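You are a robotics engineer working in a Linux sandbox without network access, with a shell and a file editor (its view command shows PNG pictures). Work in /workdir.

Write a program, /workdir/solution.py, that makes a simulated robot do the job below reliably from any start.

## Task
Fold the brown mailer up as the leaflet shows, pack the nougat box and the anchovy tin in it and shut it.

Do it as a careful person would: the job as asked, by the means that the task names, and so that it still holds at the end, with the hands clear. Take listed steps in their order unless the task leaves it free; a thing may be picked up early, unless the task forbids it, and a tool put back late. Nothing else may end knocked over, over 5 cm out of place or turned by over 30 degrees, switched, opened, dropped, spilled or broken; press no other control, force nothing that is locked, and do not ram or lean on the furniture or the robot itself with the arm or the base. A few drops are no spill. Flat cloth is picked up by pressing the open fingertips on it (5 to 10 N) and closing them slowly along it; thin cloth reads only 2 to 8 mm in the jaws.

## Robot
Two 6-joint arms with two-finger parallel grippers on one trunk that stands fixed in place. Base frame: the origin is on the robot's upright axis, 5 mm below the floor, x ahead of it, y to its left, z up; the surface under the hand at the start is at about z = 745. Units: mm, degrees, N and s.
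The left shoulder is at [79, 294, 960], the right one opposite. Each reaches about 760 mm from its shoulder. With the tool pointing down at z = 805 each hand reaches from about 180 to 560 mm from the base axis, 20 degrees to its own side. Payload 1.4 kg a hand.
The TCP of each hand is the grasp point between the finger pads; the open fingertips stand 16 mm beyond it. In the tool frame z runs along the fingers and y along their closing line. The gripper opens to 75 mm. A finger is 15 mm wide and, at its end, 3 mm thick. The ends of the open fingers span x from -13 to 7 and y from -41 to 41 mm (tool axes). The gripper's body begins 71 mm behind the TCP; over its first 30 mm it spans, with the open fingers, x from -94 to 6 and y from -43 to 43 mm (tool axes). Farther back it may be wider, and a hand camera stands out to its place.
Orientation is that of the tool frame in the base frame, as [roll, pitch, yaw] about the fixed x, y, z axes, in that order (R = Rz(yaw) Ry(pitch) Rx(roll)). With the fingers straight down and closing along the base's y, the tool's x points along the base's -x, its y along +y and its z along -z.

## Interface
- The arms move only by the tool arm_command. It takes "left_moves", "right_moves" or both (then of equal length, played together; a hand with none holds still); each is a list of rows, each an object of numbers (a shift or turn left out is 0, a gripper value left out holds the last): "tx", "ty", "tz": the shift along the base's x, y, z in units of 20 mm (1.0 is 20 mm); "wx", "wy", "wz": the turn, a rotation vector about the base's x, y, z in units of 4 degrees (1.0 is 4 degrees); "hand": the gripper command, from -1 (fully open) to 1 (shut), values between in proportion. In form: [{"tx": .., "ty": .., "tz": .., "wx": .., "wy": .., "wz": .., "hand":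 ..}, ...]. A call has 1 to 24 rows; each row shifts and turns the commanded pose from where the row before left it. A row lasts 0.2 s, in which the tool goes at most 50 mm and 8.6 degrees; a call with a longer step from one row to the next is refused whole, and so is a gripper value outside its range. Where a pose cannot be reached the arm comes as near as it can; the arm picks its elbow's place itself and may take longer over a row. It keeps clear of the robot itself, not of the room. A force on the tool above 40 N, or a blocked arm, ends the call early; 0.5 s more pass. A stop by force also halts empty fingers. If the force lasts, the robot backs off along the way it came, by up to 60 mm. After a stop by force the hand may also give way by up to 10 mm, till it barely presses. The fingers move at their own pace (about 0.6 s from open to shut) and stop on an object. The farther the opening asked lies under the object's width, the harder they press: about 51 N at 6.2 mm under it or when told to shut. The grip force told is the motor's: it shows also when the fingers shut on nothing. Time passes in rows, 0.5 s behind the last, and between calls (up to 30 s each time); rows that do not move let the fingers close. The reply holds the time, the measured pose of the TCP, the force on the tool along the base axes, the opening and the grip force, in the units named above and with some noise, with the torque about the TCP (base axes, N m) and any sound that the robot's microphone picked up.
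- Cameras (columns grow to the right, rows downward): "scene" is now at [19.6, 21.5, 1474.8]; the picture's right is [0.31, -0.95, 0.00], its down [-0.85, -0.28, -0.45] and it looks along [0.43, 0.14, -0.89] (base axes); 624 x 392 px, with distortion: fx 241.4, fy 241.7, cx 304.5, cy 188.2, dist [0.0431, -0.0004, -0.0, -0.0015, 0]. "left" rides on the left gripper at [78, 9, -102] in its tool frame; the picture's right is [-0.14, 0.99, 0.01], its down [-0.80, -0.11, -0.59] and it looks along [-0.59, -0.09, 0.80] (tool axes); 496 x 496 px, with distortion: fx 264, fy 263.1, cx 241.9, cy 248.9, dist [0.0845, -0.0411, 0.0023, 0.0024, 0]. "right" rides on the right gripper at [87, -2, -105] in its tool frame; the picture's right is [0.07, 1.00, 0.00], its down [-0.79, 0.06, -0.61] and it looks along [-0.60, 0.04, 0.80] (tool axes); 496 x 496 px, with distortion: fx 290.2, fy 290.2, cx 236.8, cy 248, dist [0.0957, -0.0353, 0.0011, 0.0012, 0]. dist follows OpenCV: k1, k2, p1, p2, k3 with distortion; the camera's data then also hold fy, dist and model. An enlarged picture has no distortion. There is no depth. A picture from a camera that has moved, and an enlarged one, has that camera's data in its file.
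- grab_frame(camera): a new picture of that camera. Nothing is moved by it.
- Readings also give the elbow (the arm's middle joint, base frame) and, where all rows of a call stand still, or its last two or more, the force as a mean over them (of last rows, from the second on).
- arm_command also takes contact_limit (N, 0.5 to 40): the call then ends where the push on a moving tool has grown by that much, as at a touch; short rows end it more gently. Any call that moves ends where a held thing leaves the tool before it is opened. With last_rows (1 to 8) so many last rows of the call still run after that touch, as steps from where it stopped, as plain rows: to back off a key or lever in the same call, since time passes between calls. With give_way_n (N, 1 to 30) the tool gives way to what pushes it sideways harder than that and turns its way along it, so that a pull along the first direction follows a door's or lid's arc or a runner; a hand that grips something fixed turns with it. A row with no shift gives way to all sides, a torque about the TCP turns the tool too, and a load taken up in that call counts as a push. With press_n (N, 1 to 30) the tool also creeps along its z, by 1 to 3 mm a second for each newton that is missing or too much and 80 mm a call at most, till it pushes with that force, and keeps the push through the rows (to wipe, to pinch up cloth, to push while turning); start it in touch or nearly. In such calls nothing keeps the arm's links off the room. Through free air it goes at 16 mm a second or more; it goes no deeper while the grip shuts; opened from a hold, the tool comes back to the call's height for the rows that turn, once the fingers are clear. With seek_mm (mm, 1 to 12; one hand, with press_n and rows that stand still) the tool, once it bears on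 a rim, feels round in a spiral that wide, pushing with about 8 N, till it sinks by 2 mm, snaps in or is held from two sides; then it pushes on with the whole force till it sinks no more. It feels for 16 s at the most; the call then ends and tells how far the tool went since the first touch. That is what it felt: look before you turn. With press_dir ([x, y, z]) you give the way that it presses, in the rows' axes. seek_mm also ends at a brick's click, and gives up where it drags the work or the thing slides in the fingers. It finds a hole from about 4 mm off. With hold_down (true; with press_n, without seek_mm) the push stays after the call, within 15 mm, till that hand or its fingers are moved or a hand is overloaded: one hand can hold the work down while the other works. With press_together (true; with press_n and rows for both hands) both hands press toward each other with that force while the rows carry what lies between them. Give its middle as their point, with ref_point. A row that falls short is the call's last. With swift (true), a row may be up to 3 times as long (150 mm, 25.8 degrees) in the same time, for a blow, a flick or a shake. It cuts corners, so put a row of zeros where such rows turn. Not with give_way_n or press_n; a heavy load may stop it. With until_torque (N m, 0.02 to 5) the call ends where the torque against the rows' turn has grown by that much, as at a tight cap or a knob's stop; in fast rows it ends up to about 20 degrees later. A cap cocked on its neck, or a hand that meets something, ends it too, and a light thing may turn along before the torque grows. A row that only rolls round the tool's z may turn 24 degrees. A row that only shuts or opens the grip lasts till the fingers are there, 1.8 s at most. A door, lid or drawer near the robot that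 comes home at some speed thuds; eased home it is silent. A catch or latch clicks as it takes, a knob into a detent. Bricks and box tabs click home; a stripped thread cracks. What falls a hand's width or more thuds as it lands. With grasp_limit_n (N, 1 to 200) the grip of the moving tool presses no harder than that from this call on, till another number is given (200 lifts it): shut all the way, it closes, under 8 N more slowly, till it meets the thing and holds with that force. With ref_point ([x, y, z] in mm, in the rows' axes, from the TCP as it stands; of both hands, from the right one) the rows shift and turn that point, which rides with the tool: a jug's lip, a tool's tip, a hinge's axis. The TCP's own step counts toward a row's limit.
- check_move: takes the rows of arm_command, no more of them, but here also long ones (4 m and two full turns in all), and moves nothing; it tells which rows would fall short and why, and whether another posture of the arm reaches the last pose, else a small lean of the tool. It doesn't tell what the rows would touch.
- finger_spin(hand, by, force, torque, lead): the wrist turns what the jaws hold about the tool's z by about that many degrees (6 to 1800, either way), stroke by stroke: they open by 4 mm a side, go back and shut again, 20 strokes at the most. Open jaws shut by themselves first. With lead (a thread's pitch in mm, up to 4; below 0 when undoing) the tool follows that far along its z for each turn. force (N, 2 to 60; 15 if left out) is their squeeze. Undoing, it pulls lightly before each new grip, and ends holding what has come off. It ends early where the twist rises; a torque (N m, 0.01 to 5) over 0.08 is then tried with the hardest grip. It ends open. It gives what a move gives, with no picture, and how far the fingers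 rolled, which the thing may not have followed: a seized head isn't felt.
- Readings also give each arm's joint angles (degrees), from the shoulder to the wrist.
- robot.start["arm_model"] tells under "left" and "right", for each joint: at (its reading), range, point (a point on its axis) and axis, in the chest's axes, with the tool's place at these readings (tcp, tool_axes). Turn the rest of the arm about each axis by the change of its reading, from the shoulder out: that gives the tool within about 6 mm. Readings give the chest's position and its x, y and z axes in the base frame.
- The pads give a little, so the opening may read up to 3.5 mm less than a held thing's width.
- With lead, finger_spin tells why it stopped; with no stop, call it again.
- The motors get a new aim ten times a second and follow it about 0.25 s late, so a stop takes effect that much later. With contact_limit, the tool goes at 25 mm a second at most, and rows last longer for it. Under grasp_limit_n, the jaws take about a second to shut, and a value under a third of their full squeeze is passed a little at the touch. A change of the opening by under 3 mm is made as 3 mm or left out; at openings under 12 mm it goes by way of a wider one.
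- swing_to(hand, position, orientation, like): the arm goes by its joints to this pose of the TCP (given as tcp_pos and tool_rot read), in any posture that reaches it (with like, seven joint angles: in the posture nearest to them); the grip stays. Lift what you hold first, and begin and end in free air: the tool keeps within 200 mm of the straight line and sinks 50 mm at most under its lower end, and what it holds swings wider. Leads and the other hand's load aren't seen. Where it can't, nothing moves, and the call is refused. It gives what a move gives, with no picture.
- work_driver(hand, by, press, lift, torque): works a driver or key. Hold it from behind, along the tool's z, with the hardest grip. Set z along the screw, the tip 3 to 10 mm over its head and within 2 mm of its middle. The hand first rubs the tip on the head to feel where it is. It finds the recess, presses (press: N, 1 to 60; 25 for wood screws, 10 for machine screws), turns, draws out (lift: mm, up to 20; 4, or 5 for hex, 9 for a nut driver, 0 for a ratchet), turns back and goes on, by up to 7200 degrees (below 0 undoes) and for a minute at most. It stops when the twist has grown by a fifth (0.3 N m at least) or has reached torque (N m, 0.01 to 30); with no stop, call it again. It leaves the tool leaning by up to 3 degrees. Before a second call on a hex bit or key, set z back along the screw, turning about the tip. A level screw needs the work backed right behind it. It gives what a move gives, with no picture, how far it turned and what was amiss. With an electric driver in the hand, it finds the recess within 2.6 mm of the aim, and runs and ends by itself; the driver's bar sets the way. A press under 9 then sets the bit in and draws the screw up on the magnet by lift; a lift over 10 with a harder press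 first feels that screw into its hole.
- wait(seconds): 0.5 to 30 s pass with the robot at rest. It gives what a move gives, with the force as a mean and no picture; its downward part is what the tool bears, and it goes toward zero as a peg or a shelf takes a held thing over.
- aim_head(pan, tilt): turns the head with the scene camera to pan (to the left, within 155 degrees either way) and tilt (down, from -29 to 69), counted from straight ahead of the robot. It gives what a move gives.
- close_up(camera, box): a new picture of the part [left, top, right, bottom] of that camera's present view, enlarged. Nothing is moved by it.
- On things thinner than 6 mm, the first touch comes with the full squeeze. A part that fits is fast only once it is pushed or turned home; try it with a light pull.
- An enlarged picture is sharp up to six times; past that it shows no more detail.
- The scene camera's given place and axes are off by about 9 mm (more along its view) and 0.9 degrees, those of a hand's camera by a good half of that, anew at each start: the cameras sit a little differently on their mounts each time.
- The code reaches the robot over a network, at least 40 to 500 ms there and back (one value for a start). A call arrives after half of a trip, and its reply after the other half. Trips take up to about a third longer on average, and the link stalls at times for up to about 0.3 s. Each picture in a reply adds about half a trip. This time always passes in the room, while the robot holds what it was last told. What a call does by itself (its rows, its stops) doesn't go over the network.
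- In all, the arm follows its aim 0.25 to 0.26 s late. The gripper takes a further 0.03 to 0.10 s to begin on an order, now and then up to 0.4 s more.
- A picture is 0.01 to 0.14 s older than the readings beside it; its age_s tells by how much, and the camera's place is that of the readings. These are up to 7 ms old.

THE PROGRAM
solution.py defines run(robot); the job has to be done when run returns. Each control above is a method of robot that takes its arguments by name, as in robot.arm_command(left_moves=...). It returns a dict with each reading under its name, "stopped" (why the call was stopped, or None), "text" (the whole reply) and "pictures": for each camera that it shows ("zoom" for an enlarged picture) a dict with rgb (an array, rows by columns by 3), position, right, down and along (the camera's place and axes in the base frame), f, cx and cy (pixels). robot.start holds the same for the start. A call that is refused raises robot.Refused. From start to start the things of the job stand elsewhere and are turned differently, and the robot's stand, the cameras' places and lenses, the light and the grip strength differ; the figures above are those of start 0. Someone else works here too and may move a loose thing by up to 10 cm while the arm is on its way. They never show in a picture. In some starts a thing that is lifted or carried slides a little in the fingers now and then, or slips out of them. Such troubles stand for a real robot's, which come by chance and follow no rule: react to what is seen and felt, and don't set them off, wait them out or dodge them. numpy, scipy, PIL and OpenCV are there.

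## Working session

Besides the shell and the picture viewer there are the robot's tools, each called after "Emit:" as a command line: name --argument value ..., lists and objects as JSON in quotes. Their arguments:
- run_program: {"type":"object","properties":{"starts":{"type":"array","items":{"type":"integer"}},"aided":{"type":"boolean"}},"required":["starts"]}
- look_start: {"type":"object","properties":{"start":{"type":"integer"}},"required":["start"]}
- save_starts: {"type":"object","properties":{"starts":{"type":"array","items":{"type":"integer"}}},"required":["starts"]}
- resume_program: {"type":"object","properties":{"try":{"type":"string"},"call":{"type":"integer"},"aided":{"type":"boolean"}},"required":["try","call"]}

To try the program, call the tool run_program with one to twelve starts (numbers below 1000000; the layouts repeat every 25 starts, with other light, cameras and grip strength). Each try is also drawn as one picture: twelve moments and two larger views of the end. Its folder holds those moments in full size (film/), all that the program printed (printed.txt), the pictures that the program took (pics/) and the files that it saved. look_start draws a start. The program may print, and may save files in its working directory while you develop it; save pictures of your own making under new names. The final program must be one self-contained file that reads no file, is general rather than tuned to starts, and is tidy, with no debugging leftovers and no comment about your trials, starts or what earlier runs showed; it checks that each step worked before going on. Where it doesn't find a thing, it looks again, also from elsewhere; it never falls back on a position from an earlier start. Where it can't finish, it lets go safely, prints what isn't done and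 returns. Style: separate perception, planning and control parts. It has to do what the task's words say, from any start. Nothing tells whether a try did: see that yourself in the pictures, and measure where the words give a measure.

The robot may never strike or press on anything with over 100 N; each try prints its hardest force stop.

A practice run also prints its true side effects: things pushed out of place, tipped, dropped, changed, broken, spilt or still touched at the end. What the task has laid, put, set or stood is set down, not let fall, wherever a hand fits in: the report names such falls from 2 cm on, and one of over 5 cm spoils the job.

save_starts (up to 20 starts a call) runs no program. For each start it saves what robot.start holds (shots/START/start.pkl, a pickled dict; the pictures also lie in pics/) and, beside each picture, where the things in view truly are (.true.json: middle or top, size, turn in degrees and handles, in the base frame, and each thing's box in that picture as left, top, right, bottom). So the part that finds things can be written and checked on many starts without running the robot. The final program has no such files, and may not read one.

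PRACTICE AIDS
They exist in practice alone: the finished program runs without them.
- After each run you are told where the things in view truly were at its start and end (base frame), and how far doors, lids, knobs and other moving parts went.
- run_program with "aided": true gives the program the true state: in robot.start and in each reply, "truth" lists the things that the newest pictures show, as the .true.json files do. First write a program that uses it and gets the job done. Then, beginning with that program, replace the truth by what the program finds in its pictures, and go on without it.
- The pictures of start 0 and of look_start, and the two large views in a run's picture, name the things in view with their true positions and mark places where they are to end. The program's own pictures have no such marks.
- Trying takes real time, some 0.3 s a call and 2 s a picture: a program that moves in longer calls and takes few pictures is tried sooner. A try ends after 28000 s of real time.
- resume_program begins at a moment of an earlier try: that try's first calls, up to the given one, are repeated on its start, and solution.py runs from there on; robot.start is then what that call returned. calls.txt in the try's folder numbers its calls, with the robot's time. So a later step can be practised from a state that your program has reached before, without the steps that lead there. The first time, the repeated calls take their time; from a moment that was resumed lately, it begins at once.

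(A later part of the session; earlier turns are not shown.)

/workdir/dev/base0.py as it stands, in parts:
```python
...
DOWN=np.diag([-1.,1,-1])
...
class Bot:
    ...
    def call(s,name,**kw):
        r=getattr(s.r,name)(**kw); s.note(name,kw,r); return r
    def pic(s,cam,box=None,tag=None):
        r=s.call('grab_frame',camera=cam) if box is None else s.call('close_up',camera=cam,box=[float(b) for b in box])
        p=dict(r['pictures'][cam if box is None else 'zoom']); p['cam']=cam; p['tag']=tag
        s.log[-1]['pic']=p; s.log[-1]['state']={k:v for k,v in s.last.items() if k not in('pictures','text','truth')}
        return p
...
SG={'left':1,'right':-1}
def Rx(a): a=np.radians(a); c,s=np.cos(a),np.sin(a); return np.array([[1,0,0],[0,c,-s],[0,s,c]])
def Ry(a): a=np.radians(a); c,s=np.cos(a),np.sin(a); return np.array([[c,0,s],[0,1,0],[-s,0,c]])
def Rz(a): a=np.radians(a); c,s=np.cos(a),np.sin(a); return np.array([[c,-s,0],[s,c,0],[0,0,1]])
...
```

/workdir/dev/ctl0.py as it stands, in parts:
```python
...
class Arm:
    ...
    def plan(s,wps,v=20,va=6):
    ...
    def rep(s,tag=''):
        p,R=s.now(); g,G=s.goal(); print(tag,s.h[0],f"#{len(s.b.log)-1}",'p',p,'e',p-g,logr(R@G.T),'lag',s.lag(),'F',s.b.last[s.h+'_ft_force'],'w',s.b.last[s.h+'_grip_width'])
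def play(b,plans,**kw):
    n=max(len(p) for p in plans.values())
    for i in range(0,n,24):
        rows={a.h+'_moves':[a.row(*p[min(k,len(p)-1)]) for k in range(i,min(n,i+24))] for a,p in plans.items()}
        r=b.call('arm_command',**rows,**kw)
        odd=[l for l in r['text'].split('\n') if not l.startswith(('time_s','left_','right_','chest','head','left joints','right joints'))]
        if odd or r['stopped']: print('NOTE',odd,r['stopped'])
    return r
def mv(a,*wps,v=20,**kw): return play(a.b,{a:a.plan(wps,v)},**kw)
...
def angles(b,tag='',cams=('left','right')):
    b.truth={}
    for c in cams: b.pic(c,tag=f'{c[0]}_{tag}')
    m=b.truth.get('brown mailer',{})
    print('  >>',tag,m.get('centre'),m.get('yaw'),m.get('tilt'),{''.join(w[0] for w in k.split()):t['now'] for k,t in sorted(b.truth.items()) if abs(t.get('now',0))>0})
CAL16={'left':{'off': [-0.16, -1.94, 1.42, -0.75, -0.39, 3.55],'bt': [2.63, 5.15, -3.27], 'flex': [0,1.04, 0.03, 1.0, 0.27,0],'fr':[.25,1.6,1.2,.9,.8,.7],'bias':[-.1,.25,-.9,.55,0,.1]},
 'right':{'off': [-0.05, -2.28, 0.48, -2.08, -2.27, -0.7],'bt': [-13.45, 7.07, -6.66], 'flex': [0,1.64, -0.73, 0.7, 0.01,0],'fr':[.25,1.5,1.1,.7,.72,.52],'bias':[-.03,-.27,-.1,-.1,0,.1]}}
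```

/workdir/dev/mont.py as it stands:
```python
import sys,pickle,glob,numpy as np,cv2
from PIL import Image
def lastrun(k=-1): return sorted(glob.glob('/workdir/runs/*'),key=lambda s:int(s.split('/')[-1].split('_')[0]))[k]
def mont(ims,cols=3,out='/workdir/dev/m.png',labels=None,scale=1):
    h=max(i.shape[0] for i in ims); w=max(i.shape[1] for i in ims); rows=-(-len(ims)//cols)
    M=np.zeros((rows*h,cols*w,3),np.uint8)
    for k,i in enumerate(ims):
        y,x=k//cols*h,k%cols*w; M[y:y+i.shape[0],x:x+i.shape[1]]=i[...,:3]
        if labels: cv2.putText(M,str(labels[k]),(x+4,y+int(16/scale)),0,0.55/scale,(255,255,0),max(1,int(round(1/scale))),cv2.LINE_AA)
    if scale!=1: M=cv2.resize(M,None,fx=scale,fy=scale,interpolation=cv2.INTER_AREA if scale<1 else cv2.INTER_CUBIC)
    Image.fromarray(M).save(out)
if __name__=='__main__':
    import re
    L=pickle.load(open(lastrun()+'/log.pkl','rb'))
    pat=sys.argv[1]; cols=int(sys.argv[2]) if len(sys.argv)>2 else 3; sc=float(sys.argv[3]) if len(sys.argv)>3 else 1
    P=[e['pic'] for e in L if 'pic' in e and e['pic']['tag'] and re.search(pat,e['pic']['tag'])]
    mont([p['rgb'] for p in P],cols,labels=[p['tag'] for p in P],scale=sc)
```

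Emit:
run_program --starts '[16]' --aided true

```text
start 16: the program ran to its end; ended at 146 s after 79 calls; force stops 0; side effects: none; picture: runs/019_start16/film.png
truly, at the start (base frame, mm): brown mailer middle [385.0, -4.0, 736.0], turned -90.0 degrees; nougat box middle [308.0, -323.0, 743.0], turned 109.0 degrees; brown mailer inside top [389.0, -4.0, 738.0], turned -90.0 degrees; anchovy tin middle [465.0, 285.0, 745.0], turned 5.0 degrees; brown mailer right wall top middle [386.0, -162.0, 736.0], turned to -0.0 degrees (shut 90.0, open 0.0); brown mailer right inner wall middle [386.0, -195.0, 736.0], turned to 0.0 degrees (shut 90.0, open 0.0); brown mailer right outer wall middle [385.0, -128.0, 736.0], turned to -0.0 degrees (shut 90.0, open 0.0); brown mailer right front ear middle [302.0, -118.0, 736.0], turned to -0.0 degrees (shut 90.0, open 0.0); brown mailer right back ear middle [468.0, -117.0, 736.0], turned to -0.0 degrees (shut 90.0, open 0.0); brown mailer front wall middle [300.0, -5.0, 736.0], turned to 0.0 degrees (shut 90.0, open 0.0); brown mailer back wall middle [469.0, -4.0, 736.0], turned to -0.0 degrees (shut 90.0, open 0.0); brown mailer right lid wing middle [553.0, -108.0, 736.0], turned to 0.0 degrees (shut 90.0, open 0.0); steel barrel middle [381.0, 660.0, 782.0], turned -66.0 degrees; brown mailer lid middle [552.0, -3.0, 736.0], turned to -0.0 degrees (shut 90.0, open 0.0); mailer leaflet middle [501.0, -462.0, 867.0], turned -118.0 degrees; brown mailer left front ear middle [301.0, 109.0, 736.0], turned to -0.0 degrees (shut 90.0, open 0.0)
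truly, at the end (base frame, mm): brown mailer middle [392.0, -5.0, 736.0], turned -93.0 degrees; nougat box middle [308.0, -323.0, 743.0], turned 109.0 degrees; brown mailer inside top [396.0, -5.0, 738.0], turned -93.0 degrees; anchovy tin middle [465.0, 285.0, 745.0], turned 5.0 degrees; brown mailer front wall middle [311.0, -1.0, 749.0], turned to 24.8 degrees (shut 90.0, open 0.0); brown mailer right front ear middle [306.0, -114.0, 748.0], turned to 0.0 degrees (shut 90.0, open 0.0); brown mailer right outer wall middle [386.0, -128.0, 736.0], turned to 0.0 degrees (shut 90.0, open 0.0); brown mailer left inner wall middle [401.0, 186.0, 736.0], turned to -0.0 degrees (shut 90.0, open 0.0); brown mailer right wall top middle [384.0, -162.0, 736.0], turned to -0.0 degrees (shut 90.0, open 0.0); brown mailer left front ear middle [317.0, 113.0, 748.0], turned to 0.0 degrees (shut 90.0, open 0.0); brown mailer left wall top middle [400.0, 153.0, 736.0], turned to -0.0 degrees (shut 90.0, open 0.0); brown mailer right inner wall middle [383.0, -196.0, 736.0], turned to -0.0 degrees (shut 90.0, open 0.0); brown mailer left outer wall middle [398.0, 119.0, 736.0], turned to 0.0 degrees (shut 90.0, open 0.0); brown mailer back wall middle [477.0, -9.0, 736.0], turned to 0.1 degrees (shut 90.0, open 0.0); brown mailer right back ear middle [470.0, -122.0, 736.0], turned to 0.0 degrees (shut 90.0, open 0.0); brown mailer left back ear middle [481.0, 105.0, 736.0], turned to 0.0 degrees (shut 90.0, open 0.0)
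truly, parts that move: brown mailer right wall top turns from 90 (shut) to 0 (open) degrees: -0 at the start, -0 to -0 on the way, -0 at the end; brown mailer right inner wall turns from 90 (shut) to 0 (open) degrees: 0 at the start, 0 to 0 on the way, -0 at the end; brown mailer right outer wall turns from 90 (shut) to 0 (open) degrees: -0 at the start, -0 to 0.1 on the way, 0 at the end; brown mailer right front ear turns from 90 (shut) to 0 (open) degrees: -0 at the start, -0 to -0 on the way, 0 at the end; brown mailer right back ear turns from 90 (shut) to 0 (open) degrees: -0 at the start, -0 to -0 on the way, 0 at the end; brown mailer front wall turns from 90 (shut) to 0 (open) degrees: 0 at the start, 0 to 60.4 on the way, 24.8 at the end; brown mailer back wall turns from 90 (shut) to 0 (open) degrees: -0 at the start, -0.1 to 0.1 on the way, 0.1 at the end; brown mailer right lid wing turns from 90 (shut) to 0 (open) degrees: 0 at the start, 0 to 0 on the way, 0 at the end
```

```bash
cd /workdir; cat $(ls -d runs/*|tail -1)/out.txt; python3 dev/mont.py 'z_' 5 0.55
```

```text
 r #5 p [296.8 -45.6 774. ] e [-1.7 -0.6  0.6] [-0.1  0.3 -0.9] lag [ 0.3  1.1 -1.  -1.   0.6  1.5] F [-2.4, -3.0, 1.2] w 75.0
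 r #7 p [300.2 -48.7 734. ] e [-2.3 -3.7  0.4] [-1.3  1.   0.2] lag [-0.3  5.7  2.7 -0.1  3.8 -0.1] F [-2.8, -1.6, 24.2] w 62.7
  >> pinch [384.0, -4.0, 736.0] -90.0 0 {}
 r #9 p [317.9 -46.  745.8] e [ 6.7 -1.  -8.6] [ 0.  -1.5  0.3] lag [-0.1  4.3  0.5 -9.1 -2.1  2.6] F [-3.1, -1.7, 14.2] w 33.6
   T [-0.03, -0.1, 0.03] 0.0
  >> k0 [384.0, -4.0, 736.0] -90.0 0 {'fw': 9.4, 'row': 0.1}
  >> open [384.0, -4.0, 736.0] -90.0 0 {'fw': 9.0, 'row': 0.1}
  >> wait [384.0, -4.0, 736.0] -90.0 0 {'fw': 9.0, 'row': 0.1}
 r #17 p [298.  -50.2 736. ] e [-5.9 -5.2  1. ] [-2.   1.1 -0.1] lag [-0.7  5.3  2.  -0.9  2.8  0.7] F [-4.8, -1.9, 21.3] w 57.4
  >> pinch [383.0, -4.0, 736.0] -90.0 0 {'bw': -0.1, 'fw': 8.1}
 r #19 p [308.2 -48.5 753.5] e [-4.1 -3.5 -0.1] [-1.4  0.2  1.2] lag [ -0.9   5.   -0.2 -11.5  -2.    2.7] F [-6.2, -1.8, 17.9] w 56.6
   T [0.07, -0.5, 0.2] 8.7
  >> k1 [383.0, -4.0, 736.0] -90.0 0 {'fw': 45.6}
  >> open [383.0, -4.0, 736.0] -90.0 0 {'fw': 17.0}
  >> wait [384.0, -4.0, 736.0] -90.0 0 {'fw': 17.0}
 r #27 p [298.1 -50.2 736.2] e [-6.8 -5.2  1.2] [-1.8  1.3 -0.1] lag [-0.7  5.4  1.9 -0.9  2.4  0.7] F [-3.7, -0.8, 20.2] w 56.8
  >> pinch [383.0, -4.0, 736.0] -90.0 0 {'bw': -0.1, 'fw': 14.1}
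 r #29 p [308.4 -49.4 753. ] e [-4.6 -4.4  0. ] [-2.2  0.6  0.6] lag [ -0.8   4.6   0.3 -12.1  -1.9   3.5] F [-6.2, -2.5, 17.2] w 56.3
   T [-0.09, -0.5, 0.07] 9.0
  >> k2 [383.0, -4.0, 736.0] -90.0 0 {'fw': 52.0}
  >> open [383.0, -4.0, 736.0] -90.0 0 {'fw': 19.6}
  >> wait [383.0, -4.0, 736.0] -90.0 0 {'fw': 19.6}
 r #37 p [301.3 -50.2 739. ] e [-33.2  -5.2   4. ] [-2.   6.7 -0.4] lag [-1.7  4.3  0.7 -6.7 -2.1  2.6] F [-8.3, -0.5, 19.4] w 56.6
  >> pinch [383.0, -3.0, 736.0] -90.0 0 {'fw': 23.7}
 r #39 p [301.3 -50.2 739. ] e [-33.2  -5.2   4. ] [-2.   6.7 -0.4] lag [-1.7  4.3  0.7 -6.7 -2.1  2.6] F [-8.9, -1.3, 18.7] w 56.6
   T [-0.03, -0.61, -0.03] 8.9
  >> A0 [383.0, -3.0, 736.0] -90.0 0 {'fw': 23.7}
  >> open [383.0, -3.0, 736.0] -90.0 0 {'fw': 20.8}
 r #44 p [301.7 -50.3 739.1] e [-32.8  -5.3   4.1] [-2.2  6.7  0.1] lag [-1.7  4.1  1.  -7.1 -2.1  2.1] F [-9.3, -1.5, 18.9] w 55.2
  >> pinch [383.0, -3.0, 736.0] -90.0 0 {'fw': 26.7}
 r #46 p [305.3 -49.5 745.6] e [-29.3  -4.5  10.3] [-2.   5.8 -0.2] lag [-1.5  4.5  0.  -9.6 -3.3  2.5] F [-9.1, -2.3, 17.9] w 55.2
   T [0.14, -0.56, 0.11] 11.1
  >> A15 [384.0, -4.0, 736.0] -91.0 0 {'fw': 41.1}
  >> open [384.0, -4.0, 736.0] -91.0 0 {'fw': 21.3}
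 r #51 p [302.5 -50.3 738.8] e [-32.   -5.3   3.8] [-2.   6.2  0.2] lag [-1.7  4.5  0.4 -6.2 -1.8  2.1] F [-7.9, -0.1, 17.9] w 55.7
  >> pinch [384.0, -4.0, 736.0] -91.0 0 {'fw': 26.4}
 r #53 p [316.2 -49.6 752.4] e [-18.5  -4.6  16.6] [-3.2  4.4 -0.9] lag [ -1.    4.3   0.2 -14.1  -3.2   4.1] F [-8.4, -1.8, 16.2] w 54.0
   T [-0.17, -0.4, 0.04] 7.0
  >> A35 [391.0, -5.0, 736.0] -93.0 0 {'fw': 60.4}
  >> open [391.0, -5.0, 736.0] -93.0 0 {'fw': 24.6}
  >> wait [391.0, -5.0, 736.0] -93.0 0 {'fw': 24.6}
 r #62 p [357.2 -44.5 772.8] e [0.2 0.5 1.3] [ 0.2 -0.1 -0.3] lag [-0.3  1.2 -1.   0.3  0.6  0.8] F [-4.3, -2.1, 0.1] w 0.3
  >> p130 [392.0, -5.0, 736.0] -93.0 0 {'bw': 0.1, 'fw': 24.8}
  >> rel [392.0, -5.0, 736.0] -93.0 0 {'bw': 0.1, 'fw': 24.8}
 r #67 p [367.5 -44.4 761.6] e [0.6 0.6 2.1] [-0.1  0.1 -0.1] lag [-0.4  1.  -0.5 -1.3  0.7  0.6] F [-4.2, -2.8, 0.6] w 0.3
  >> p150 [392.0, -5.0, 736.0] -93.0 0 {'bw': 0.1, 'fw': 24.8}
  >> rel [392.0, -5.0, 736.0] -93.0 0 {'bw': 0.1, 'fw': 24.8}
 r #72 p [372.2 -45.  746.1] e [-0.1 -0.   1.3] [-0.1  0.3 -0. ] lag [-0.3  0.9 -0.5 -1.4  0.5  0.5] F [-4.4, -3.1, 1.7] w 0.3
  >> p170 [392.0, -5.0, 736.0] -93.0 0 {'bw': 0.1, 'fw': 24.8}
  >> rel [392.0, -5.0, 736.0] -93.0 0 {'bw': 0.1, 'fw': 24.8}
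  >> wait [392.0, -5.0, 736.0] -93.0 0 {'bw': 0.1, 'fw': 24.8}
```

View /workdir/dev/m.png

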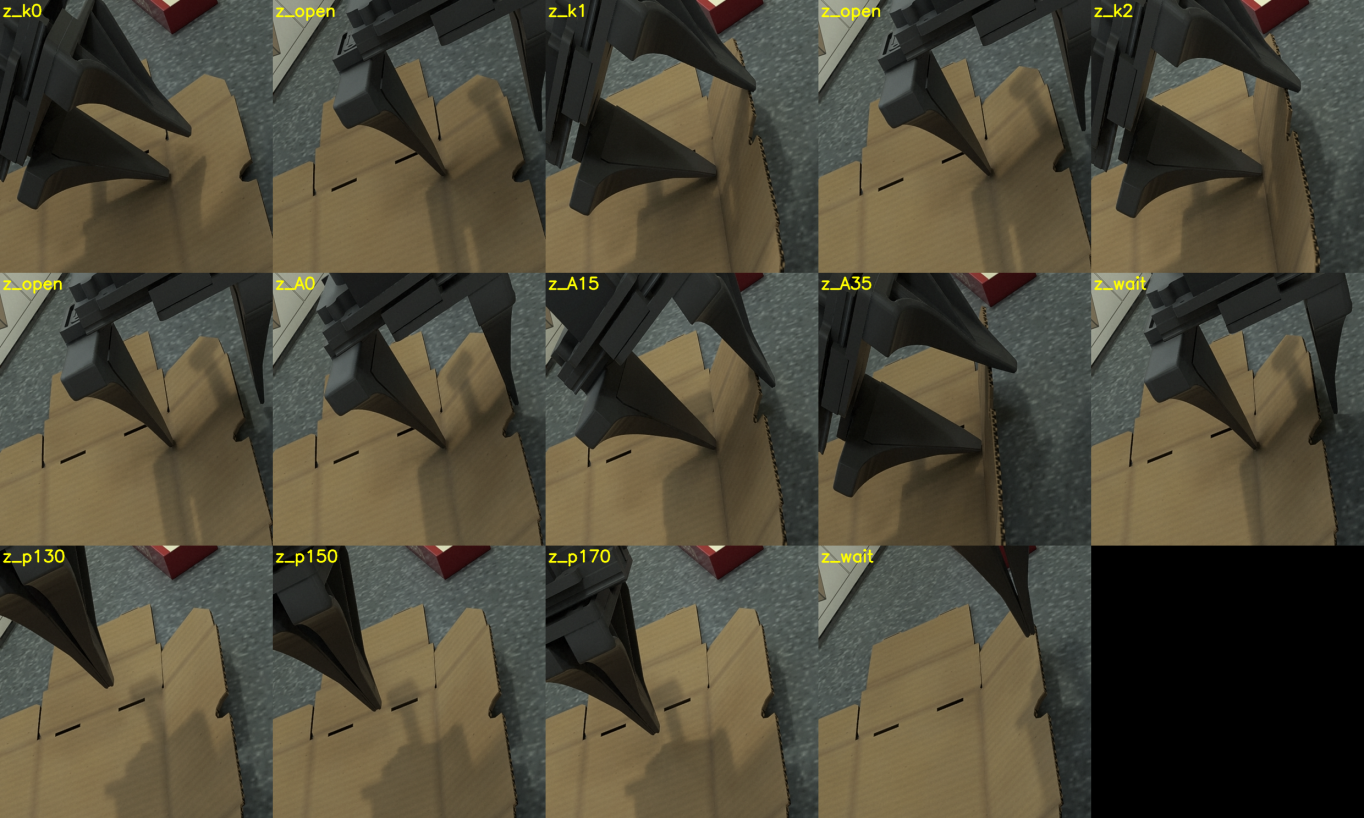

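```bash
cd /workdir; sed -n 58,64p runs/019_start16/calls.txt | cut -c1-100; cat > dev/exp/e11.py <<'E'
def go(b):
    for h in CAL16: CAL16[h]['fr']=[.36,1.2,.85,.65,.65,.53]; CAL16[h]['bias']=[0,-.2,-.2,0,0,0]
    for h in SG:
        p=np.array([300,SG[h]*250,900.]); b.cmd[h]=(p,DOWN); r=b.call('swing_to',hand=h,position=list(p),orientation=[180,0,180])
    r=b.call('check_move',left_moves=[{'ty':-5},{'ty':-20},{'ty':10},{'tz':3},{'ty':-20}]); print({k:v for k,v in r.items() if k!='truth'})
    L,R=Arm(b,'left',CAL16['left']),Arm(b,'right',CAL16['right']); T=734.8; TR=732
    def shot(tag): angles(b,tag,['left'])
    R0=Rx(25)@Ry(-25)@Rz(80)@DOWN; H=np.array([335,-35,TR+1.5])
    def at(a,r,f=1,**k):
        c,s=np.cos(np.radians(a)),np.sin(np.radians(a)); u=np.array([-c,0,s]); n=np.array([s,0,c])
        p=H+r*u-5*n if a>=65 else H+61*u-5*n+(61-r)*np.array([.42,0,-.9])
        return dict(p=p,R=R0,F=f*n*11*(6+a/2)/(r if a>=65 else 61),**k)
    play(b,{L:L.plan([dict(p=[490,20,T+60],R=Rx(-30)@Rz(-60)@DOWN,w=74,j=1)],35),R:R.plan([dict(p=[265,-35,T+70],R=R0,w=0,j=1)],35)})
    mv(L,dict(p=[490,20,T+3],v=10),dict(F=[0,0,-25],n=3)); L.rep()
    mv(R,dict(p=[265,-35,TR+6]),dict(p=[282,-35,TR+6],v=5))
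    a0=25
    for A in (90,120,150,172):
        mv(R,*[at(a,44,min(1,(a-a0)/(6+a/2))) for a in np.linspace(a0,A,16)],{}); R.rep(); shot(f'p{A}')
        a0=A/2-12
        mv(R,*[at(a,44,max(0,(a-a0-6)/(6+a/2))) for a in np.linspace(A,a0,12)],{}); shot('rel')
    b.call('wait',seconds=20); shot('wait')
E
cat dev/base0.py dev/ctl0.py dev/exp/e11.py > solution.py; python3 dev/dry.py 16 2>&1 | tail -2
```

```text
58 104.0 s wait
59 104.1 s grab_frame
60 104.3 s close_up
61 107.7 s arm_command
62 110.1 s arm_command
63 110.2 s grab_frame
64 110.3 s close_up
dry done
```

Emit:
resume_program --try "019_start16" --call 78 --aided true

```text
start 16: the program ran to its end; ended at 207 s after 24 calls; force stops 0; side effects: parcel lid is still touched; picture: runs/020_start16/film.png
truly, at the start (base frame, mm): brown mailer middle [385.0, -4.0, 736.0], turned -90.0 degrees; nougat box middle [308.0, -323.0, 743.0], turned 109.0 degrees; brown mailer inside top [389.0, -4.0, 738.0], turned -90.0 degrees; anchovy tin middle [465.0, 285.0, 745.0], turned 5.0 degrees; brown mailer right wall top middle [386.0, -162.0, 736.0], turned to -0.0 degrees (shut 90.0, open 0.0); brown mailer right inner wall middle [386.0, -195.0, 736.0], turned to 0.0 degrees (shut 90.0, open 0.0); brown mailer right outer wall middle [385.0, -128.0, 736.0], turned to -0.0 degrees (shut 90.0, open 0.0); brown mailer right front ear middle [302.0, -118.0, 736.0], turned to -0.0 degrees (shut 90.0, open 0.0); brown mailer right back ear middle [468.0, -117.0, 736.0], turned to -0.0 degrees (shut 90.0, open 0.0); brown mailer front wall middle [300.0, -5.0, 736.0], turned to 0.0 degrees (shut 90.0, open 0.0); brown mailer back wall middle [469.0, -4.0, 736.0], turned to -0.0 degrees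 (shut 90.0, open 0.0); brown mailer right lid wing middle [553.0, -108.0, 736.0], turned to 0.0 degrees (shut 90.0, open 0.0); steel barrel middle [381.0, 660.0, 782.0], turned -66.0 degrees; brown mailer lid middle [552.0, -3.0, 736.0], turned to -0.0 degrees (shut 90.0, open 0.0); mailer leaflet middle [501.0, -462.0, 867.0], turned -118.0 degrees; brown mailer left front ear middle [301.0, 109.0, 736.0], turned to -0.0 degrees (shut 90.0, open 0.0)
truly, at the end (base frame, mm): brown mailer middle [392.0, -4.0, 736.0], turned -93.0 degrees; nougat box middle [308.0, -323.0, 743.0], turned 109.0 degrees; brown mailer inside top [396.0, -4.0, 738.0], turned -93.0 degrees; anchovy tin middle [465.0, 285.0, 745.0], turned 5.0 degrees; brown mailer back wall middle [477.0, -9.0, 736.0], turned to -0.0 degrees (shut 90.0, open 0.0); brown mailer front wall middle [316.0, 0.0, 756.0], turned to 41.9 degrees (shut 90.0, open 0.0); brown mailer left back ear middle [481.0, 105.0, 736.0], turned to 0.3 degrees (shut 90.0, open 0.0); brown mailer right front ear middle [311.0, -114.0, 756.0], turned to 0.0 degrees (shut 90.0, open 0.0); brown mailer lid middle [560.0, -13.0, 736.0], turned to 0.1 degrees (shut 90.0, open 0.0); brown mailer left lid wing middle [565.0, 91.0, 736.0], turned to 0.4 degrees (shut 90.0, open 0.0); brown mailer right outer wall middle [386.0, -128.0, 736.0], turned to 0.1 degrees (shut 90.0, open 0.0); brown mailer left outer wall middle [399.0, 120.0, 736.0], turned to 0.1 degrees (shut 90.0, open 0.0); brown mailer right wall top middle [384.0, -162.0, 736.0], turned to -0.1 degrees (shut 90.0, open 0.0); brown mailer left wall top middle [401.0, 153.0, 736.0], turned to -0.1 degrees (shut 90.0, open 0.0); brown mailer right back ear middle [470.0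, -122.0, 736.0], turned to 0.0 degrees (shut 90.0, open 0.0); brown mailer tuck flap middle [639.0, -17.0, 736.0], turned to 0.0 degrees (shut 90.0, open 0.0)
truly, parts that move: brown mailer right wall top turns from 90 (shut) to 0 (open) degrees: -0 at the start, -0.1 to -0 on the way, -0.1 at the end; brown mailer right inner wall turns from 90 (shut) to 0 (open) degrees: 0 at the start, -0.1 to 0 on the way, -0.1 at the end; brown mailer right outer wall turns from 90 (shut) to 0 (open) degrees: -0 at the start, -0.1 to 0.1 on the way, 0.1 at the end; brown mailer right front ear turns from 90 (shut) to 0 (open) degrees: -0 at the start, -0 to -0 on the way, 0 at the end; brown mailer right back ear turns from 90 (shut) to 0 (open) degrees: -0 at the start, -0 to -0 on the way, 0 at the end; brown mailer front wall turns from 90 (shut) to 0 (open) degrees: 0 at the start, 0 to 116.5 on the way, 41.9 at the end; brown mailer back wall turns from 90 (shut) to 0 (open) degrees: -0 at the start, -0.2 to 7 on the way, -0 at the end; brown mailer right lid wing turns from 90 (shut) to 0 (open) degrees: 0 at the start, 0 to 0 on the way, 0 at the end
```

```bash
cd /workdir; cat $(ls -d runs/*|tail -1)/out.txt; python3 dev/mont.py 'l_' 5 0.55
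```

```text
{'stopped': None, 'text': 'left hand would fall short: row 2, 3, 5 (row 2: joint 4 at its end (1 is at the shoulder); short by 139.0 mm and 0.0 degrees; no clear posture reaches the last pose from here)', 'left hand would fall short': 'row 2, 3, 5 (row 2: joint 4 at its end (1 is at the shoulder); short by 139.0 mm and 0.0 degrees; no clear posture reaches the last pose from here)', 'pictures': {}}
 l #5 p [482.6  25.4 735.7] e [-7.4  5.4 -2.1] [ 1.4  1.  -0.4] lag [-0.2 10.3  4.4  2.1  6.8 -1.4] F [-4.6, 0.6, 29.7] w 74.2
 r #7 p [387.3 -29.  818.9] e [57.3  6.  41.4] [  3.2 -12.5  -4.4] lag [-0.7  1.  -1.8 -3.1 -1.8  1. ] F [-5.3, -2.1, 0.6] w 0.3
  >> p90 [392.0, -4.0, 737.0] -93.0 1 {'bw': 0.3, 'fw': 81.8, 'lbe': 0.2, 'llw': 0.4, 'lwt': -0.1, 'l': 0.4, 'rwt': -0.1}
  >> rel [392.0, -4.0, 736.0] -93.0 0 {'bw': -0.2, 'fw': 20.8, 'lbe': 0.2, 'llw': 0.4, 'low': 0.1, 'lwt': -0.1, 'l': 0.2, 'row': 0.1, 'rwt': -0.1}
 r #11 p [417.  -43.5 806.4] e [64.3 -8.5 32.3] [  0.6 -13.5  -6.2] lag [-0.2  1.1 -1.   0.8  0.4  0.3] F [-2.7, -1.2, 0.9] w 0.3
  >> p120 [392.0, -4.0, 736.0] -93.0 0 {'bw': -0.2, 'fw': 41.9, 'lbe': 0.2, 'llw': 0.4, 'low': 0.1, 'lwt': -0.1, 'l': 0.2, 'row': 0.1, 'rwt': -0.1}
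  >> rel [392.0, -4.0, 736.0] -93.0 0 {'bw': -0.2, 'fw': 35.8, 'lbe': 0.2, 'llw': 0.4, 'low': 0.1, 'lwt': -0.1, 'l': 0.2, 'row': 0.1, 'rwt': -0.1}
 r #15 p [380.  -68.3 738.1] e [  9.4 -33.3 -21.7] [-6.  -1.3 -3.6] lag [-0.4  1.1 -0.8  1.   0.8  0.2] F [-2.7, -1.4, 1.9] w 0.3
  >> p150 [392.0, -4.0, 736.0] -93.0 0 {'bw': -0.2, 'fw': 41.9, 'lbe': 0.2, 'llw': 0.4, 'low': 0.1, 'lwt': -0.1, 'l': 0.2, 'riw': -0.1, 'row': 0.1, 'rwt': -0.1}
  >> rel [392.0, -4.0, 736.0] -93.0 0 {'bw': -0.2, 'fw': 41.9, 'lbe': 0.2, 'llw': 0.4, 'low': 0.1, 'lwt': -0.1, 'l': 0.2, 'row': 0.1, 'rwt': -0.1}
 r #19 p [377.3 -69.3 734.9] e [ -0.6 -34.3  -9.7] [-7.4  0.3 -3.2] lag [-0.   6.3  2.1  5.6  6.  -1.2] F [-6.1, -3.6, 24.9] w 0.0
  >> p172 [392.0, -4.0, 736.0] -93.0 0 {'fw': 41.9, 'lbe': 0.3, 'llw': 0.4, 'low': 0.1, 'lwt': -0.1, 'riw': -0.1, 'row': 0.1, 'rwt': -0.1}
  >> rel [392.0, -4.0, 736.0] -93.0 0 {'fw': 41.9, 'lbe': 0.3, 'llw': 0.4, 'low': 0.1, 'lwt': -0.1, 'l': 0.1, 'row': 0.1, 'rwt': -0.1}
  >> wait [392.0, -4.0, 736.0] -93.0 0 {'fw': 41.9, 'lbe': 0.3, 'llw': 0.4, 'low': 0.1, 'lwt': -0.1, 'l': 0.1, 'row': 0.1, 'rwt': -0.1}
```

```bash
cd /workdir; cat > dev/exp/e11.py <<'E'
def go(b):
    for h in CAL16: CAL16[h]['fr']=[.36,1.2,.85,.65,.65,.53]; CAL16[h]['bias']=[0,-.2,-.2,0,0,0]
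    for h in SG:
        p=np.array([300,SG[h]*250,900.]); b.cmd[h]=(p,DOWN); r=b.call('swing_to',hand=h,position=list(p),orientation=[180,0,180])
    L,R=Arm(b,'left',CAL16['left']),Arm(b,'right',CAL16['right']); T=734.8; TR=732
    def shot(tag):
        b.truth={}; b.pic('left',tag='l_'+tag); print('  >>',tag,b.truth['front wall']['now'],b.truth['brown mailer']['centre'])
    R0=Rx(25)@Ry(-25)@Rz(80)@DOWN; H=np.array([335,-35,TR+1.5])
    def at(a,r,f=0,**k):
        c,s=np.cos(np.radians(a)),np.sin(np.radians(a)); u=np.array([-c,0,s]); n=np.array([s,0,c])
        p=H+r*u-3*n if a>=65 else H+61*u-3*n+(61-r)*np.array([.42,0,-.9])
        return dict(p=p,R=R0,F=f*n,**k)
    play(b,{L:L.plan([dict(p=[430,50,T+60],R=Rx(-30)@Rz(-20)@DOWN,w=0,j=1)],35),R:R.plan([dict(p=[265,-35,T+70],R=R0,w=0,j=1)],35)})
    mv(L,dict(p=[430,50,T+3],v=10),dict(F=[0,0,-25],n=3)); L.rep()
    mv(R,dict(p=[270,-35,TR+20]),dict(at(36,38),v=5))
    a0=36
    for A,hold in ((70,0),(100,15),(130,0),(130,15),(155,0),(180,0),(180,15),(90,0)):
        mv(R,*[at(a,38,(a-a0)/16) for a in np.linspace(a0,A,16)],{}); R.rep(); shot(f'p{A}')
        if hold: b.call('wait',seconds=hold); R.rep(); shot('held')
        mv(R,*[at(a,38,(a-a0)/20) for a in np.linspace(A,65,12)],dict(d=[-30,0,0],F=[0,0,0],v=8)); shot('rel'); a0=b.truth['front wall']['now']-3
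    b.call('wait',seconds=25); shot('wait')
E
cat dev/base0.py dev/ctl0.py dev/exp/e11.py > solution.py; python3 dev/dry.py 16 2>&1 | tail -2
```

```text
KeyError: 'front wall'
dry done
```

Emit:
resume_program --try "019_start16" --call 78 --aided true

```text
start 16: the program ran to its end; ended at 294 s after 45 calls; force stops 1, the hardest at 40 N; side effects: none; picture: runs/021_start16/film.png
truly, at the start (base frame, mm): brown mailer middle [385.0, -4.0, 736.0], turned -90.0 degrees; nougat box middle [308.0, -323.0, 743.0], turned 109.0 degrees; brown mailer inside top [389.0, -4.0, 738.0], turned -90.0 degrees; anchovy tin middle [465.0, 285.0, 745.0], turned 5.0 degrees; brown mailer right wall top middle [386.0, -162.0, 736.0], turned to -0.0 degrees (shut 90.0, open 0.0); brown mailer right inner wall middle [386.0, -195.0, 736.0], turned to 0.0 degrees (shut 90.0, open 0.0); brown mailer right outer wall middle [385.0, -128.0, 736.0], turned to -0.0 degrees (shut 90.0, open 0.0); brown mailer right front ear middle [302.0, -118.0, 736.0], turned to -0.0 degrees (shut 90.0, open 0.0); brown mailer right back ear middle [468.0, -117.0, 736.0], turned to -0.0 degrees (shut 90.0, open 0.0); brown mailer front wall middle [300.0, -5.0, 736.0], turned to 0.0 degrees (shut 90.0, open 0.0); brown mailer back wall middle [469.0, -4.0, 736.0], turned to -0.0 degrees (shut 90.0, open 0.0); brown mailer right lid wing middle [553.0, -108.0, 736.0], turned to 0.0 degrees (shut 90.0, open 0.0); steel barrel middle [381.0, 660.0, 782.0], turned -66.0 degrees; brown mailer lid middle [552.0, -3.0, 736.0], turned to -0.0 degrees (shut 90.0, open 0.0); mailer leaflet middle [501.0, -462.0, 867.0], turned -118.0 degrees; brown mailer left front ear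 middle [301.0, 109.0, 736.0], turned to -0.0 degrees (shut 90.0, open 0.0)
truly, at the end (base frame, mm): brown mailer middle [437.0, -12.0, 736.0], turned -74.0 degrees; nougat box middle [308.0, -323.0, 743.0], turned 109.0 degrees; brown mailer inside top [441.0, -11.0, 738.0], turned -74.0 degrees; anchovy tin middle [465.0, 285.0, 745.0], turned 5.0 degrees; brown mailer left outer wall middle [402.0, 107.0, 736.0], turned to 0.6 degrees (shut 90.0, open 0.0); brown mailer left back ear middle [485.0, 121.0, 736.0], turned to 0.0 degrees (shut 90.0, open 0.0); brown mailer left wall top middle [392.0, 140.0, 737.0], turned to -0.0 degrees (shut 90.0, open 0.0); brown mailer back wall middle [518.0, 12.0, 736.0], turned to -0.0 degrees (shut 90.0, open 0.0); brown mailer front wall middle [369.0, -32.0, 761.0], turned to 54.5 degrees (shut 90.0, open 0.0); brown mailer left front ear middle [337.0, 77.0, 760.0], turned to 0.0 degrees (shut 90.0, open 0.0); brown mailer left inner wall middle [383.0, 171.0, 737.0], turned to -0.0 degrees (shut 90.0, open 0.0); brown mailer left lid wing middle [569.0, 136.0, 736.0], turned to 0.0 degrees (shut 90.0, open 0.0); brown mailer lid middle [598.0, 36.0, 736.0], turned to 0.0 degrees (shut 90.0, open 0.0); brown mailer right front ear middle [402.0, -141.0, 760.0], turned to 0.0 degrees (shut 90.0, open 0.0); brown mailer right back ear middle [549.0, -97.0, 736.0], turned to 0.0 degrees (shut 90.0, open 0.0); brown mailer right outer wall middle [473.0, -131.0, 736.0], turned to -0.0 degrees (shut 90.0, open 0.0)
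truly, parts that move: brown mailer right wall top turns from 90 (shut) to 0 (open) degrees: -0 at the start, -0 to -0 on the way, 0 at the end; brown mailer right inner wall turns from 90 (shut) to 0 (open) degrees: 0 at the start, 0 to 0 on the way, -0 at the end; brown mailer right outer wall turns from 90 (shut) to 0 (open) degrees: -0 at the start, -0 to -0 on the way, -0 at the end; brown mailer right front ear turns from 90 (shut) to 0 (open) degrees: -0 at the start, -0 to -0 on the way, 0 at the end; brown mailer right back ear turns from 90 (shut) to 0 (open) degrees: -0 at the start, -0 to -0 on the way, 0 at the end; brown mailer front wall turns from 90 (shut) to 0 (open) degrees: 0 at the start, 0 to 91.3 on the way, 54.5 at the end; brown mailer back wall turns from 90 (shut) to 0 (open) degrees: -0 at the start, -0 to 0.1 on the way, -0 at the end; brown mailer right lid wing turns from 90 (shut) to 0 (open) degrees: 0 at the start, 0 to 0 on the way, 0 at the end
```

```bash
cd /workdir; cat $(ls -d runs/*|tail -1)/out.txt; python3 dev/mont.py 'l_p' 4 0.55
```

```text
 l #4 p [422.9  54.1 732.2] e [-7.1  4.1 -5.6] [ 1.3  1.1 -0.3] lag [-0.2  8.2  4.  -0.1 10.5 -3. ] F [-1.0, 1.0, 27.3] w 0.0
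 r #6 p [287.2 -36.5 758.3] e [-32.   -1.5  -9.8] [-0.9  6.3  2.5] lag [-2.2 -1.2 -2.3 -6.4 -5.   2.3] F [-11.7, -1.1, 2.0] w 0.0
  >> p70 35.1 [392.0, -5.0, 736.0]
  >> rel 31.5 [393.0, -5.0, 736.0]
 r #10 p [306.5 -51.8 755. ] e [-32.2 -16.8 -16.4] [-3.3  6.7  0.8] lag [-1.7  1.  -3.4 -8.8 -4.7  2.5] F [-13.3, -5.8, 6.0] w 0.0
  >> p100 28.6 [410.0, -6.0, 736.0]
 r #12 p [307.3 -52.7 754.6] e [-31.4 -17.7 -16.8] [-3.4  6.6  0.9] lag [-1.5  0.9 -3.4 -8.8 -4.6  2.3] F [-12.7, -5.8, 5.7] w 0.0
  >> held 28.5 [411.0, -6.0, 736.0]
  >> rel 28.6 [411.0, -6.0, 736.0]
 r #16 p [354.6 -31.9 764. ] e [-2.5  3.1 -0.5] [0.6 0.2 0.8] lag [-1.5  1.6 -1.7 -2.6 -3.2  1.2] F [-7.6, -0.6, 4.2] w 0.0
  >> p130 84.2 [412.0, -6.0, 736.0]
  >> rel 42.5 [412.0, -6.0, 736.0]
 r #20 p [358.9 -33.3 764.7] e [1.7 1.7 0.1] [ 0.4 -0.4  0.1] lag [-1.1  1.3 -1.4 -2.  -2.   1.2] F [-7.5, -1.3, 3.9] w 0.0
  >> p130 91.2 [412.0, -6.0, 736.0]
 r #22 p [358.9 -33.3 764.7] e [1.8 1.7 0.1] [ 0.3 -0.4  0.2] lag [-1.1  1.3 -1.4 -2.  -2.1  1. ] F [-7.0, -0.9, 3.6] w 0.0
  >> held 91.2 [412.0, -6.0, 736.0]
  >> rel 52.1 [412.0, -6.0, 736.0]
 r #26 p [357.7 -39.5 741.8] e [-10.5  -4.5 -10.5] [-1.2  2.4  0.7] lag [-1.   1.4 -0.9 -1.2 -1.7  0.6] F [-6.0, -0.7, 4.3] w 0.0
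  >> p155 89.4 [412.0, -6.0, 736.0]
  >> rel 52.6 [412.0, -7.0, 736.0]
 r #30 p [354.8 -40.1 734.3] e [-18.2  -5.1  -2.2] [-1.6  3.5  0.8] lag [-1.   4.5 -0.1 -0.3  0.2  0.5] F [-8.9, -5.5, 20.6] w 0.0
  >> p180 88.8 [412.0, -7.0, 736.0]
  >> rel 53.9 [412.0, -7.0, 736.0]
NOTE ['stops so far: 1, the hardest at 40 N', 'stopped in row 16 (right hand): the force on the tool passed its limit at 40 N (the readings are from after the stop); the commanded pose is now the measured one'] stopped in row 16 (right hand): the force on the tool passed its limit at 40 N (the readings are from after the stop); the commanded pose is now the measured one
 r #34 p [355.1 -43.6 735.4] e [-17.9  -8.6  -1.1] [-1.8  3.   0.4] lag [-0.8  5.  -0.9  0.1  0.7  0.5] F [-3.4, -0.8, 5.3] w 0.0
  >> p180 88.3 [412.0, -7.0, 736.0]
 r #36 p [354.9 -43.4 735.6] e [-18.1  -8.4  -0.9] [-1.7  3.   0.4] lag [-0.9  5.1 -1.   0.3  0.7  0.5] F [-2.3, -1.4, 3.4] w 0.3
  >> held 88.3 [413.0, -7.0, 736.0]
NOTE ['stops so far: 1, the hardest at 40 N'] None
  >> rel 54.5 [437.0, -12.0, 736.0]
NOTE ['stops so far: 1, the hardest at 40 N'] None
 r #40 p [356.  -20.6 809.7] e [24.1 14.4 38.2] [ 3.4 -6.6 -0.8] lag [-0.9  4.8 -0.4  0.3  1.5  0.3] F [-2.9, -3.2, 1.0] w 0.3
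  >> p90 54.5 [437.0, -12.0, 736.0]
NOTE ['stops so far: 1, the hardest at 40 N'] None
  >> rel 54.5 [437.0, -12.0, 736.0]
  >> wait 54.5 [437.0, -12.0, 736.0]
```

```bash
cd /workdir; cat > dev/exp/e11.py <<'E'
def go(b):
    for h in CAL16: CAL16[h]['fr']=[.36,1.2,.85,.65,.65,.53]; CAL16[h]['bias']=[0,-.2,-.2,0,0,0]
    for h in SG:
        p=np.array([300,SG[h]*250,900.]); b.cmd[h]=(p,DOWN); r=b.call('swing_to',hand=h,position=list(p),orientation=[180,0,180])
    L,R=Arm(b,'left',CAL16['left']),Arm(b,'right',CAL16['right']); T=734.8; TR=732
    def shot(tag):
        b.truth={}; b.pic('left',tag='l_'+tag); print('  >>',tag,b.last['time_s'],b.truth.get('front wall',{}).get('now'),b.truth.get('brown mailer',{}).get('centre'))
    B=Rz(16); C=np.array([437,-12,0.])
    R0=Rx(25)@Ry(-20)@Rz(96)@DOWN; H=C+B@[-54,-30,TR+1.5]
    def at(a,r,f=0,**k):
        c,s=np.cos(np.radians(a)),np.sin(np.radians(a)); u=B@[-c,0,s]; n=B@[s,0,c]
        return dict(p=H+r*u-4*n,R=R0,F=f*n,**k)
    play(b,{L:L.plan([dict(p=C+B@[40,60,T+60],R=Rx(-30)@Rz(-70)@DOWN,w=50,j=1)],35),R:R.plan([dict(p=H+B@[-60,0,70],R=R0,w=0,j=1)],35)})
    mv(L,dict(d=[0,0,-57],v=10),dict(F=[0,0,-25],n=3)); L.rep()
    mv(R,dict(at(40,52),v=10))
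    a0=52
    for A,hold in ((120,0),(120,3),(120,25),(150,0),(150,25),(178,0),(178,3),(178,25)):
        mv(R,*[at(a,48,(a-a0)/22) for a in np.linspace(a0,A,12)],{}); R.rep(); shot(f'p{A}')
        if hold: b.call('wait',seconds=hold); shot('held')
        mv(R,*[at(a,48,max(0,a-a0)/30) for a in np.linspace(A,45,12)]); shot('rel'); a0=b.truth.get('front wall',{}).get('now',60)-3
    b.call('wait',seconds=30); shot('wait');b.call('wait',seconds=30); shot('wait')
E
cat dev/base0.py dev/ctl0.py dev/exp/e11.py > solution.py; python3 dev/dry.py 16 2>&1 | tail -2; tail -1 runs/021*/calls.txt
```

```text
dry done
123 294.0 s grab_frame
```

Emit:
resume_program --try "021_start16" --call 122 --aided true

```text
start 16: the program ran to its end; ended at 503 s after 51 calls; force stops 1, the hardest at 40 N; side effects: parcel back is still touched; picture: runs/022_start16/film.png
truly, at the start (base frame, mm): brown mailer middle [385.0, -4.0, 736.0], turned -90.0 degrees; nougat box middle [308.0, -323.0, 743.0], turned 109.0 degrees; brown mailer inside top [389.0, -4.0, 738.0], turned -90.0 degrees; anchovy tin middle [465.0, 285.0, 745.0], turned 5.0 degrees; brown mailer right wall top middle [386.0, -162.0, 736.0], turned to -0.0 degrees (shut 90.0, open 0.0); brown mailer right inner wall middle [386.0, -195.0, 736.0], turned to 0.0 degrees (shut 90.0, open 0.0); brown mailer right outer wall middle [385.0, -128.0, 736.0], turned to -0.0 degrees (shut 90.0, open 0.0); brown mailer right front ear middle [302.0, -118.0, 736.0], turned to -0.0 degrees (shut 90.0, open 0.0); brown mailer right back ear middle [468.0, -117.0, 736.0], turned to -0.0 degrees (shut 90.0, open 0.0); brown mailer front wall middle [300.0, -5.0, 736.0], turned to 0.0 degrees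 (shut 90.0, open 0.0); brown mailer back wall middle [469.0, -4.0, 736.0], turned to -0.0 degrees (shut 90.0, open 0.0); brown mailer right lid wing middle [553.0, -108.0, 736.0], turned to 0.0 degrees (shut 90.0, open 0.0); steel barrel middle [381.0, 660.0, 782.0], turned -66.0 degrees; brown mailer lid middle [552.0, -3.0, 736.0], turned to -0.0 degrees (shut 90.0, open 0.0); mailer leaflet middle [501.0, -462.0, 867.0], turned -118.0 degrees; brown mailer left front ear middle [301.0, 109.0, 736.0], turned to -0.0 degrees (shut 90.0, open 0.0)
truly, at the end (base frame, mm): brown mailer middle [439.0, -12.0, 736.0], turned -73.0 degrees; nougat box middle [308.0, -323.0, 743.0], turned 109.0 degrees; brown mailer inside top [443.0, -11.0, 738.0], turned -73.0 degrees; anchovy tin middle [465.0, 285.0, 745.0], turned 5.0 degrees; brown mailer left back ear middle [486.0, 121.0, 736.0], turned to 0.1 degrees (shut 90.0, open 0.0); brown mailer front wall middle [391.0, -26.0, 766.0], turned to 97.0 degrees (shut 90.0, open 0.0); brown mailer left outer wall middle [403.0, 107.0, 736.0], turned to 0.1 degrees (shut 90.0, open 0.0); brown mailer right front ear middle [407.0, -134.0, 767.0], turned to -43.1 degrees (shut 90.0, open 0.0); brown mailer back wall middle [520.0, 13.0, 736.0], turned to 0.0 degrees (shut 90.0, open 0.0); brown mailer left wall top middle [393.0, 139.0, 736.0], turned to 0.0 degrees (shut 90.0, open 0.0); brown mailer left front ear middle [344.0, 72.0, 767.0], turned to -43.1 degrees (shut 90.0, open 0.0); brown mailer left inner wall middle [384.0, 171.0, 736.0], turned to -0.0 degrees (shut 90.0, open 0.0); brown mailer left lid wing middle [569.0, 137.0, 736.0], turned to 0.0 degrees (shut 90.0, open 0.0); brown mailer right outer wall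 middle [475.0, -130.0, 736.0], turned to 0.2 degrees (shut 90.0, open 0.0); brown mailer lid middle [599.0, 37.0, 736.0], turned to 0.0 degrees (shut 90.0, open 0.0); brown mailer right wall top middle [485.0, -163.0, 736.0], turned to -0.0 degrees (shut 90.0, open 0.0)
truly, parts that move: brown mailer right wall top turns from 90 (shut) to 0 (open) degrees: -0 at the start, -0 to -0 on the way, -0 at the end; brown mailer right inner wall turns from 90 (shut) to 0 (open) degrees: 0 at the start, 0 to 0 on the way, 0 at the end; brown mailer right outer wall turns from 90 (shut) to 0 (open) degrees: -0 at the start, -0 to 0.6 on the way, 0.2 at the end; brown mailer right front ear turns from 90 (shut) to 0 (open) degrees: -0 at the start, -75.3 to -0 on the way, -43.1 at the end; brown mailer right back ear turns from 90 (shut) to 0 (open) degrees: -0 at the start, -0 to -0 on the way, 0 at the end; brown mailer front wall turns from 90 (shut) to 0 (open) degrees: 0 at the start, 0 to 161.7 on the way, 97 at the end; brown mailer back wall turns from 90 (shut) to 0 (open) degrees: -0 at the start, -0 to 1.3 on the way, 0 at the end; brown mailer right lid wing turns from 90 (shut) to 0 (open) degrees: 0 at the start, 0 to 0 on the way, 0 at the end
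```

```bash
cd /workdir; cat $(ls -d runs/*|tail -1)/out.txt; python3 dev/mont.py 'l_p' 4 0.55
```

```text
NOTE ['stops so far: 1, the hardest at 40 N'] None
NOTE ['stops so far: 1, the hardest at 40 N'] None
 l #4 p [449.   61.2 732.9] e [-9.9  4.5 -4.9] [ 1.5  1.3 -0.4] lag [-0.   9.1  4.   2.6  6.1 -1.1] F [-2.2, -0.2, 28.1] w 49.3
NOTE ['stops so far: 1, the hardest at 40 N'] None
NOTE ['stops so far: 1, the hardest at 40 N'] None
 r #6 p [410.2 -51.1 775.5] e [-2.9 -1.  -1.6] [-0.2  0.5 -0.3] lag [-0.7  1.2 -1.8 -2.1 -0.1  1.5] F [-7.4, -3.0, 2.7] w 0.0
  >> p120 307.6 113.6 [437.0, -11.0, 736.0]
NOTE ['stops so far: 1, the hardest at 40 N'] None
  >> rel 310.7 60.3 [437.0, -11.0, 736.0]
NOTE ['stops so far: 1, the hardest at 40 N'] None
 r #10 p [409.7 -51.5 774.8] e [-3.4 -1.4 -2.3] [-0.1  0.8 -0.2] lag [-0.6  1.1 -1.6 -2.2 -0.4  1.3] F [-7.3, -2.8, 2.3] w 0.0
  >> p120 314.0 112.7 [437.0, -11.0, 737.0]
  >> held 317.7 112.6 [437.0, -12.0, 737.0]
NOTE ['stops so far: 1, the hardest at 40 N'] None
  >> rel 320.8 64.7 [437.0, -12.0, 736.0]
NOTE ['stops so far: 1, the hardest at 40 N'] None
 r #16 p [410.2 -51.8 775. ] e [-2.9 -1.7 -2. ] [-0.   0.7  0.1] lag [-0.4  1.1 -1.8 -1.8 -0.5  1. ] F [-6.0, -2.9, 2.5] w 0.0
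  >> p120 324.1 113.0 [438.0, -12.0, 737.0]
  >> held 349.8 112.9 [438.0, -12.0, 737.0]
NOTE ['stops so far: 1, the hardest at 40 N'] None
  >> rel 352.9 66.1 [438.0, -12.0, 736.0]
NOTE ['stops so far: 1, the hardest at 40 N'] None
 r #22 p [426.5 -46.3 763.3] e [-4.9 -1.5  2.3] [-0.   0.7 -0.1] lag [-0.6  2.7 -1.5 -2.2 -0.2  1.1] F [-9.1, -3.3, 9.4] w 0.0
  >> p150 356.2 139.0 [438.0, -12.0, 736.0]
NOTE ['stops so far: 1, the hardest at 40 N'] None
  >> rel 359.5 74.7 [438.0, -12.0, 736.0]
NOTE ['stops so far: 1, the hardest at 40 N'] None
 r #26 p [427.6 -43.6 765.2] e [-3.8  1.3  4.3] [0.5 0.3 0.2] lag [-0.7  2.8 -1.5 -1.7 -0.4  1. ] F [-9.1, -3.9, 7.7] w 0.0
  >> p150 363.0 138.8 [438.0, -12.0, 736.0]
  >> held 388.7 140.6 [438.0, -12.0, 736.0]
NOTE ['stops so far: 1, the hardest at 40 N'] None
  >> rel 391.9 83.8 [439.0, -12.0, 736.0]
NOTE ['stops so far: 1, the hardest at 40 N'] None
 r #32 p [432.  -43.  761.4] e [-7.3 -0.5 22.2] [-0.5  1.3 -0.1] lag [-0.8  6.3  0.2 -4.   0.7  0.9] F [-14.9, -7.5, 24.4] w 0.0
  >> p178 395.4 144.6 [439.0, -12.0, 736.0]
NOTE ['stops so far: 1, the hardest at 40 N'] None
  >> rel 398.6 85.3 [439.0, -12.0, 736.0]
NOTE ['stops so far: 1, the hardest at 40 N'] None
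 r #36 p [430.6 -42.6 759.2] e [-8.7 -0.  20. ] [-0.4  1.5 -0.1] lag [-0.9  6.   0.  -3.8  0.5  1. ] F [-14.4, -7.5, 23.9] w 0.0
  >> p178 402.1 146.1 [439.0, -12.0, 736.0]
  >> held 405.8 153.1 [439.0, -12.0, 736.0]
NOTE ['stops so far: 1, the hardest at 40 N'] None
  >> rel 408.9 89.8 [439.0, -12.0, 736.0]
NOTE ['stops so far: 1, the hardest at 40 N'] None
 r #42 p [435.  -41.2 757.4] e [-4.3  1.4 18.3] [-0.1  0.5 -0.1] lag [-0.8  5.4 -0.1 -2.3  0.8  0.8] F [-14.8, -7.0, 22.5] w 0.0
  >> p178 412.4 150.5 [439.0, -12.0, 736.0]
  >> held 438.1 161.7 [439.0, -12.0, 736.0]
NOTE ['stops so far: 1, the hardest at 40 N'] None
  >> rel 441.2 97.0 [439.0, -12.0, 736.0]
  >> wait 471.9 97.0 [439.0, -12.0, 736.0]
  >> wait 502.6 97.0 [439.0, -12.0, 736.0]
```

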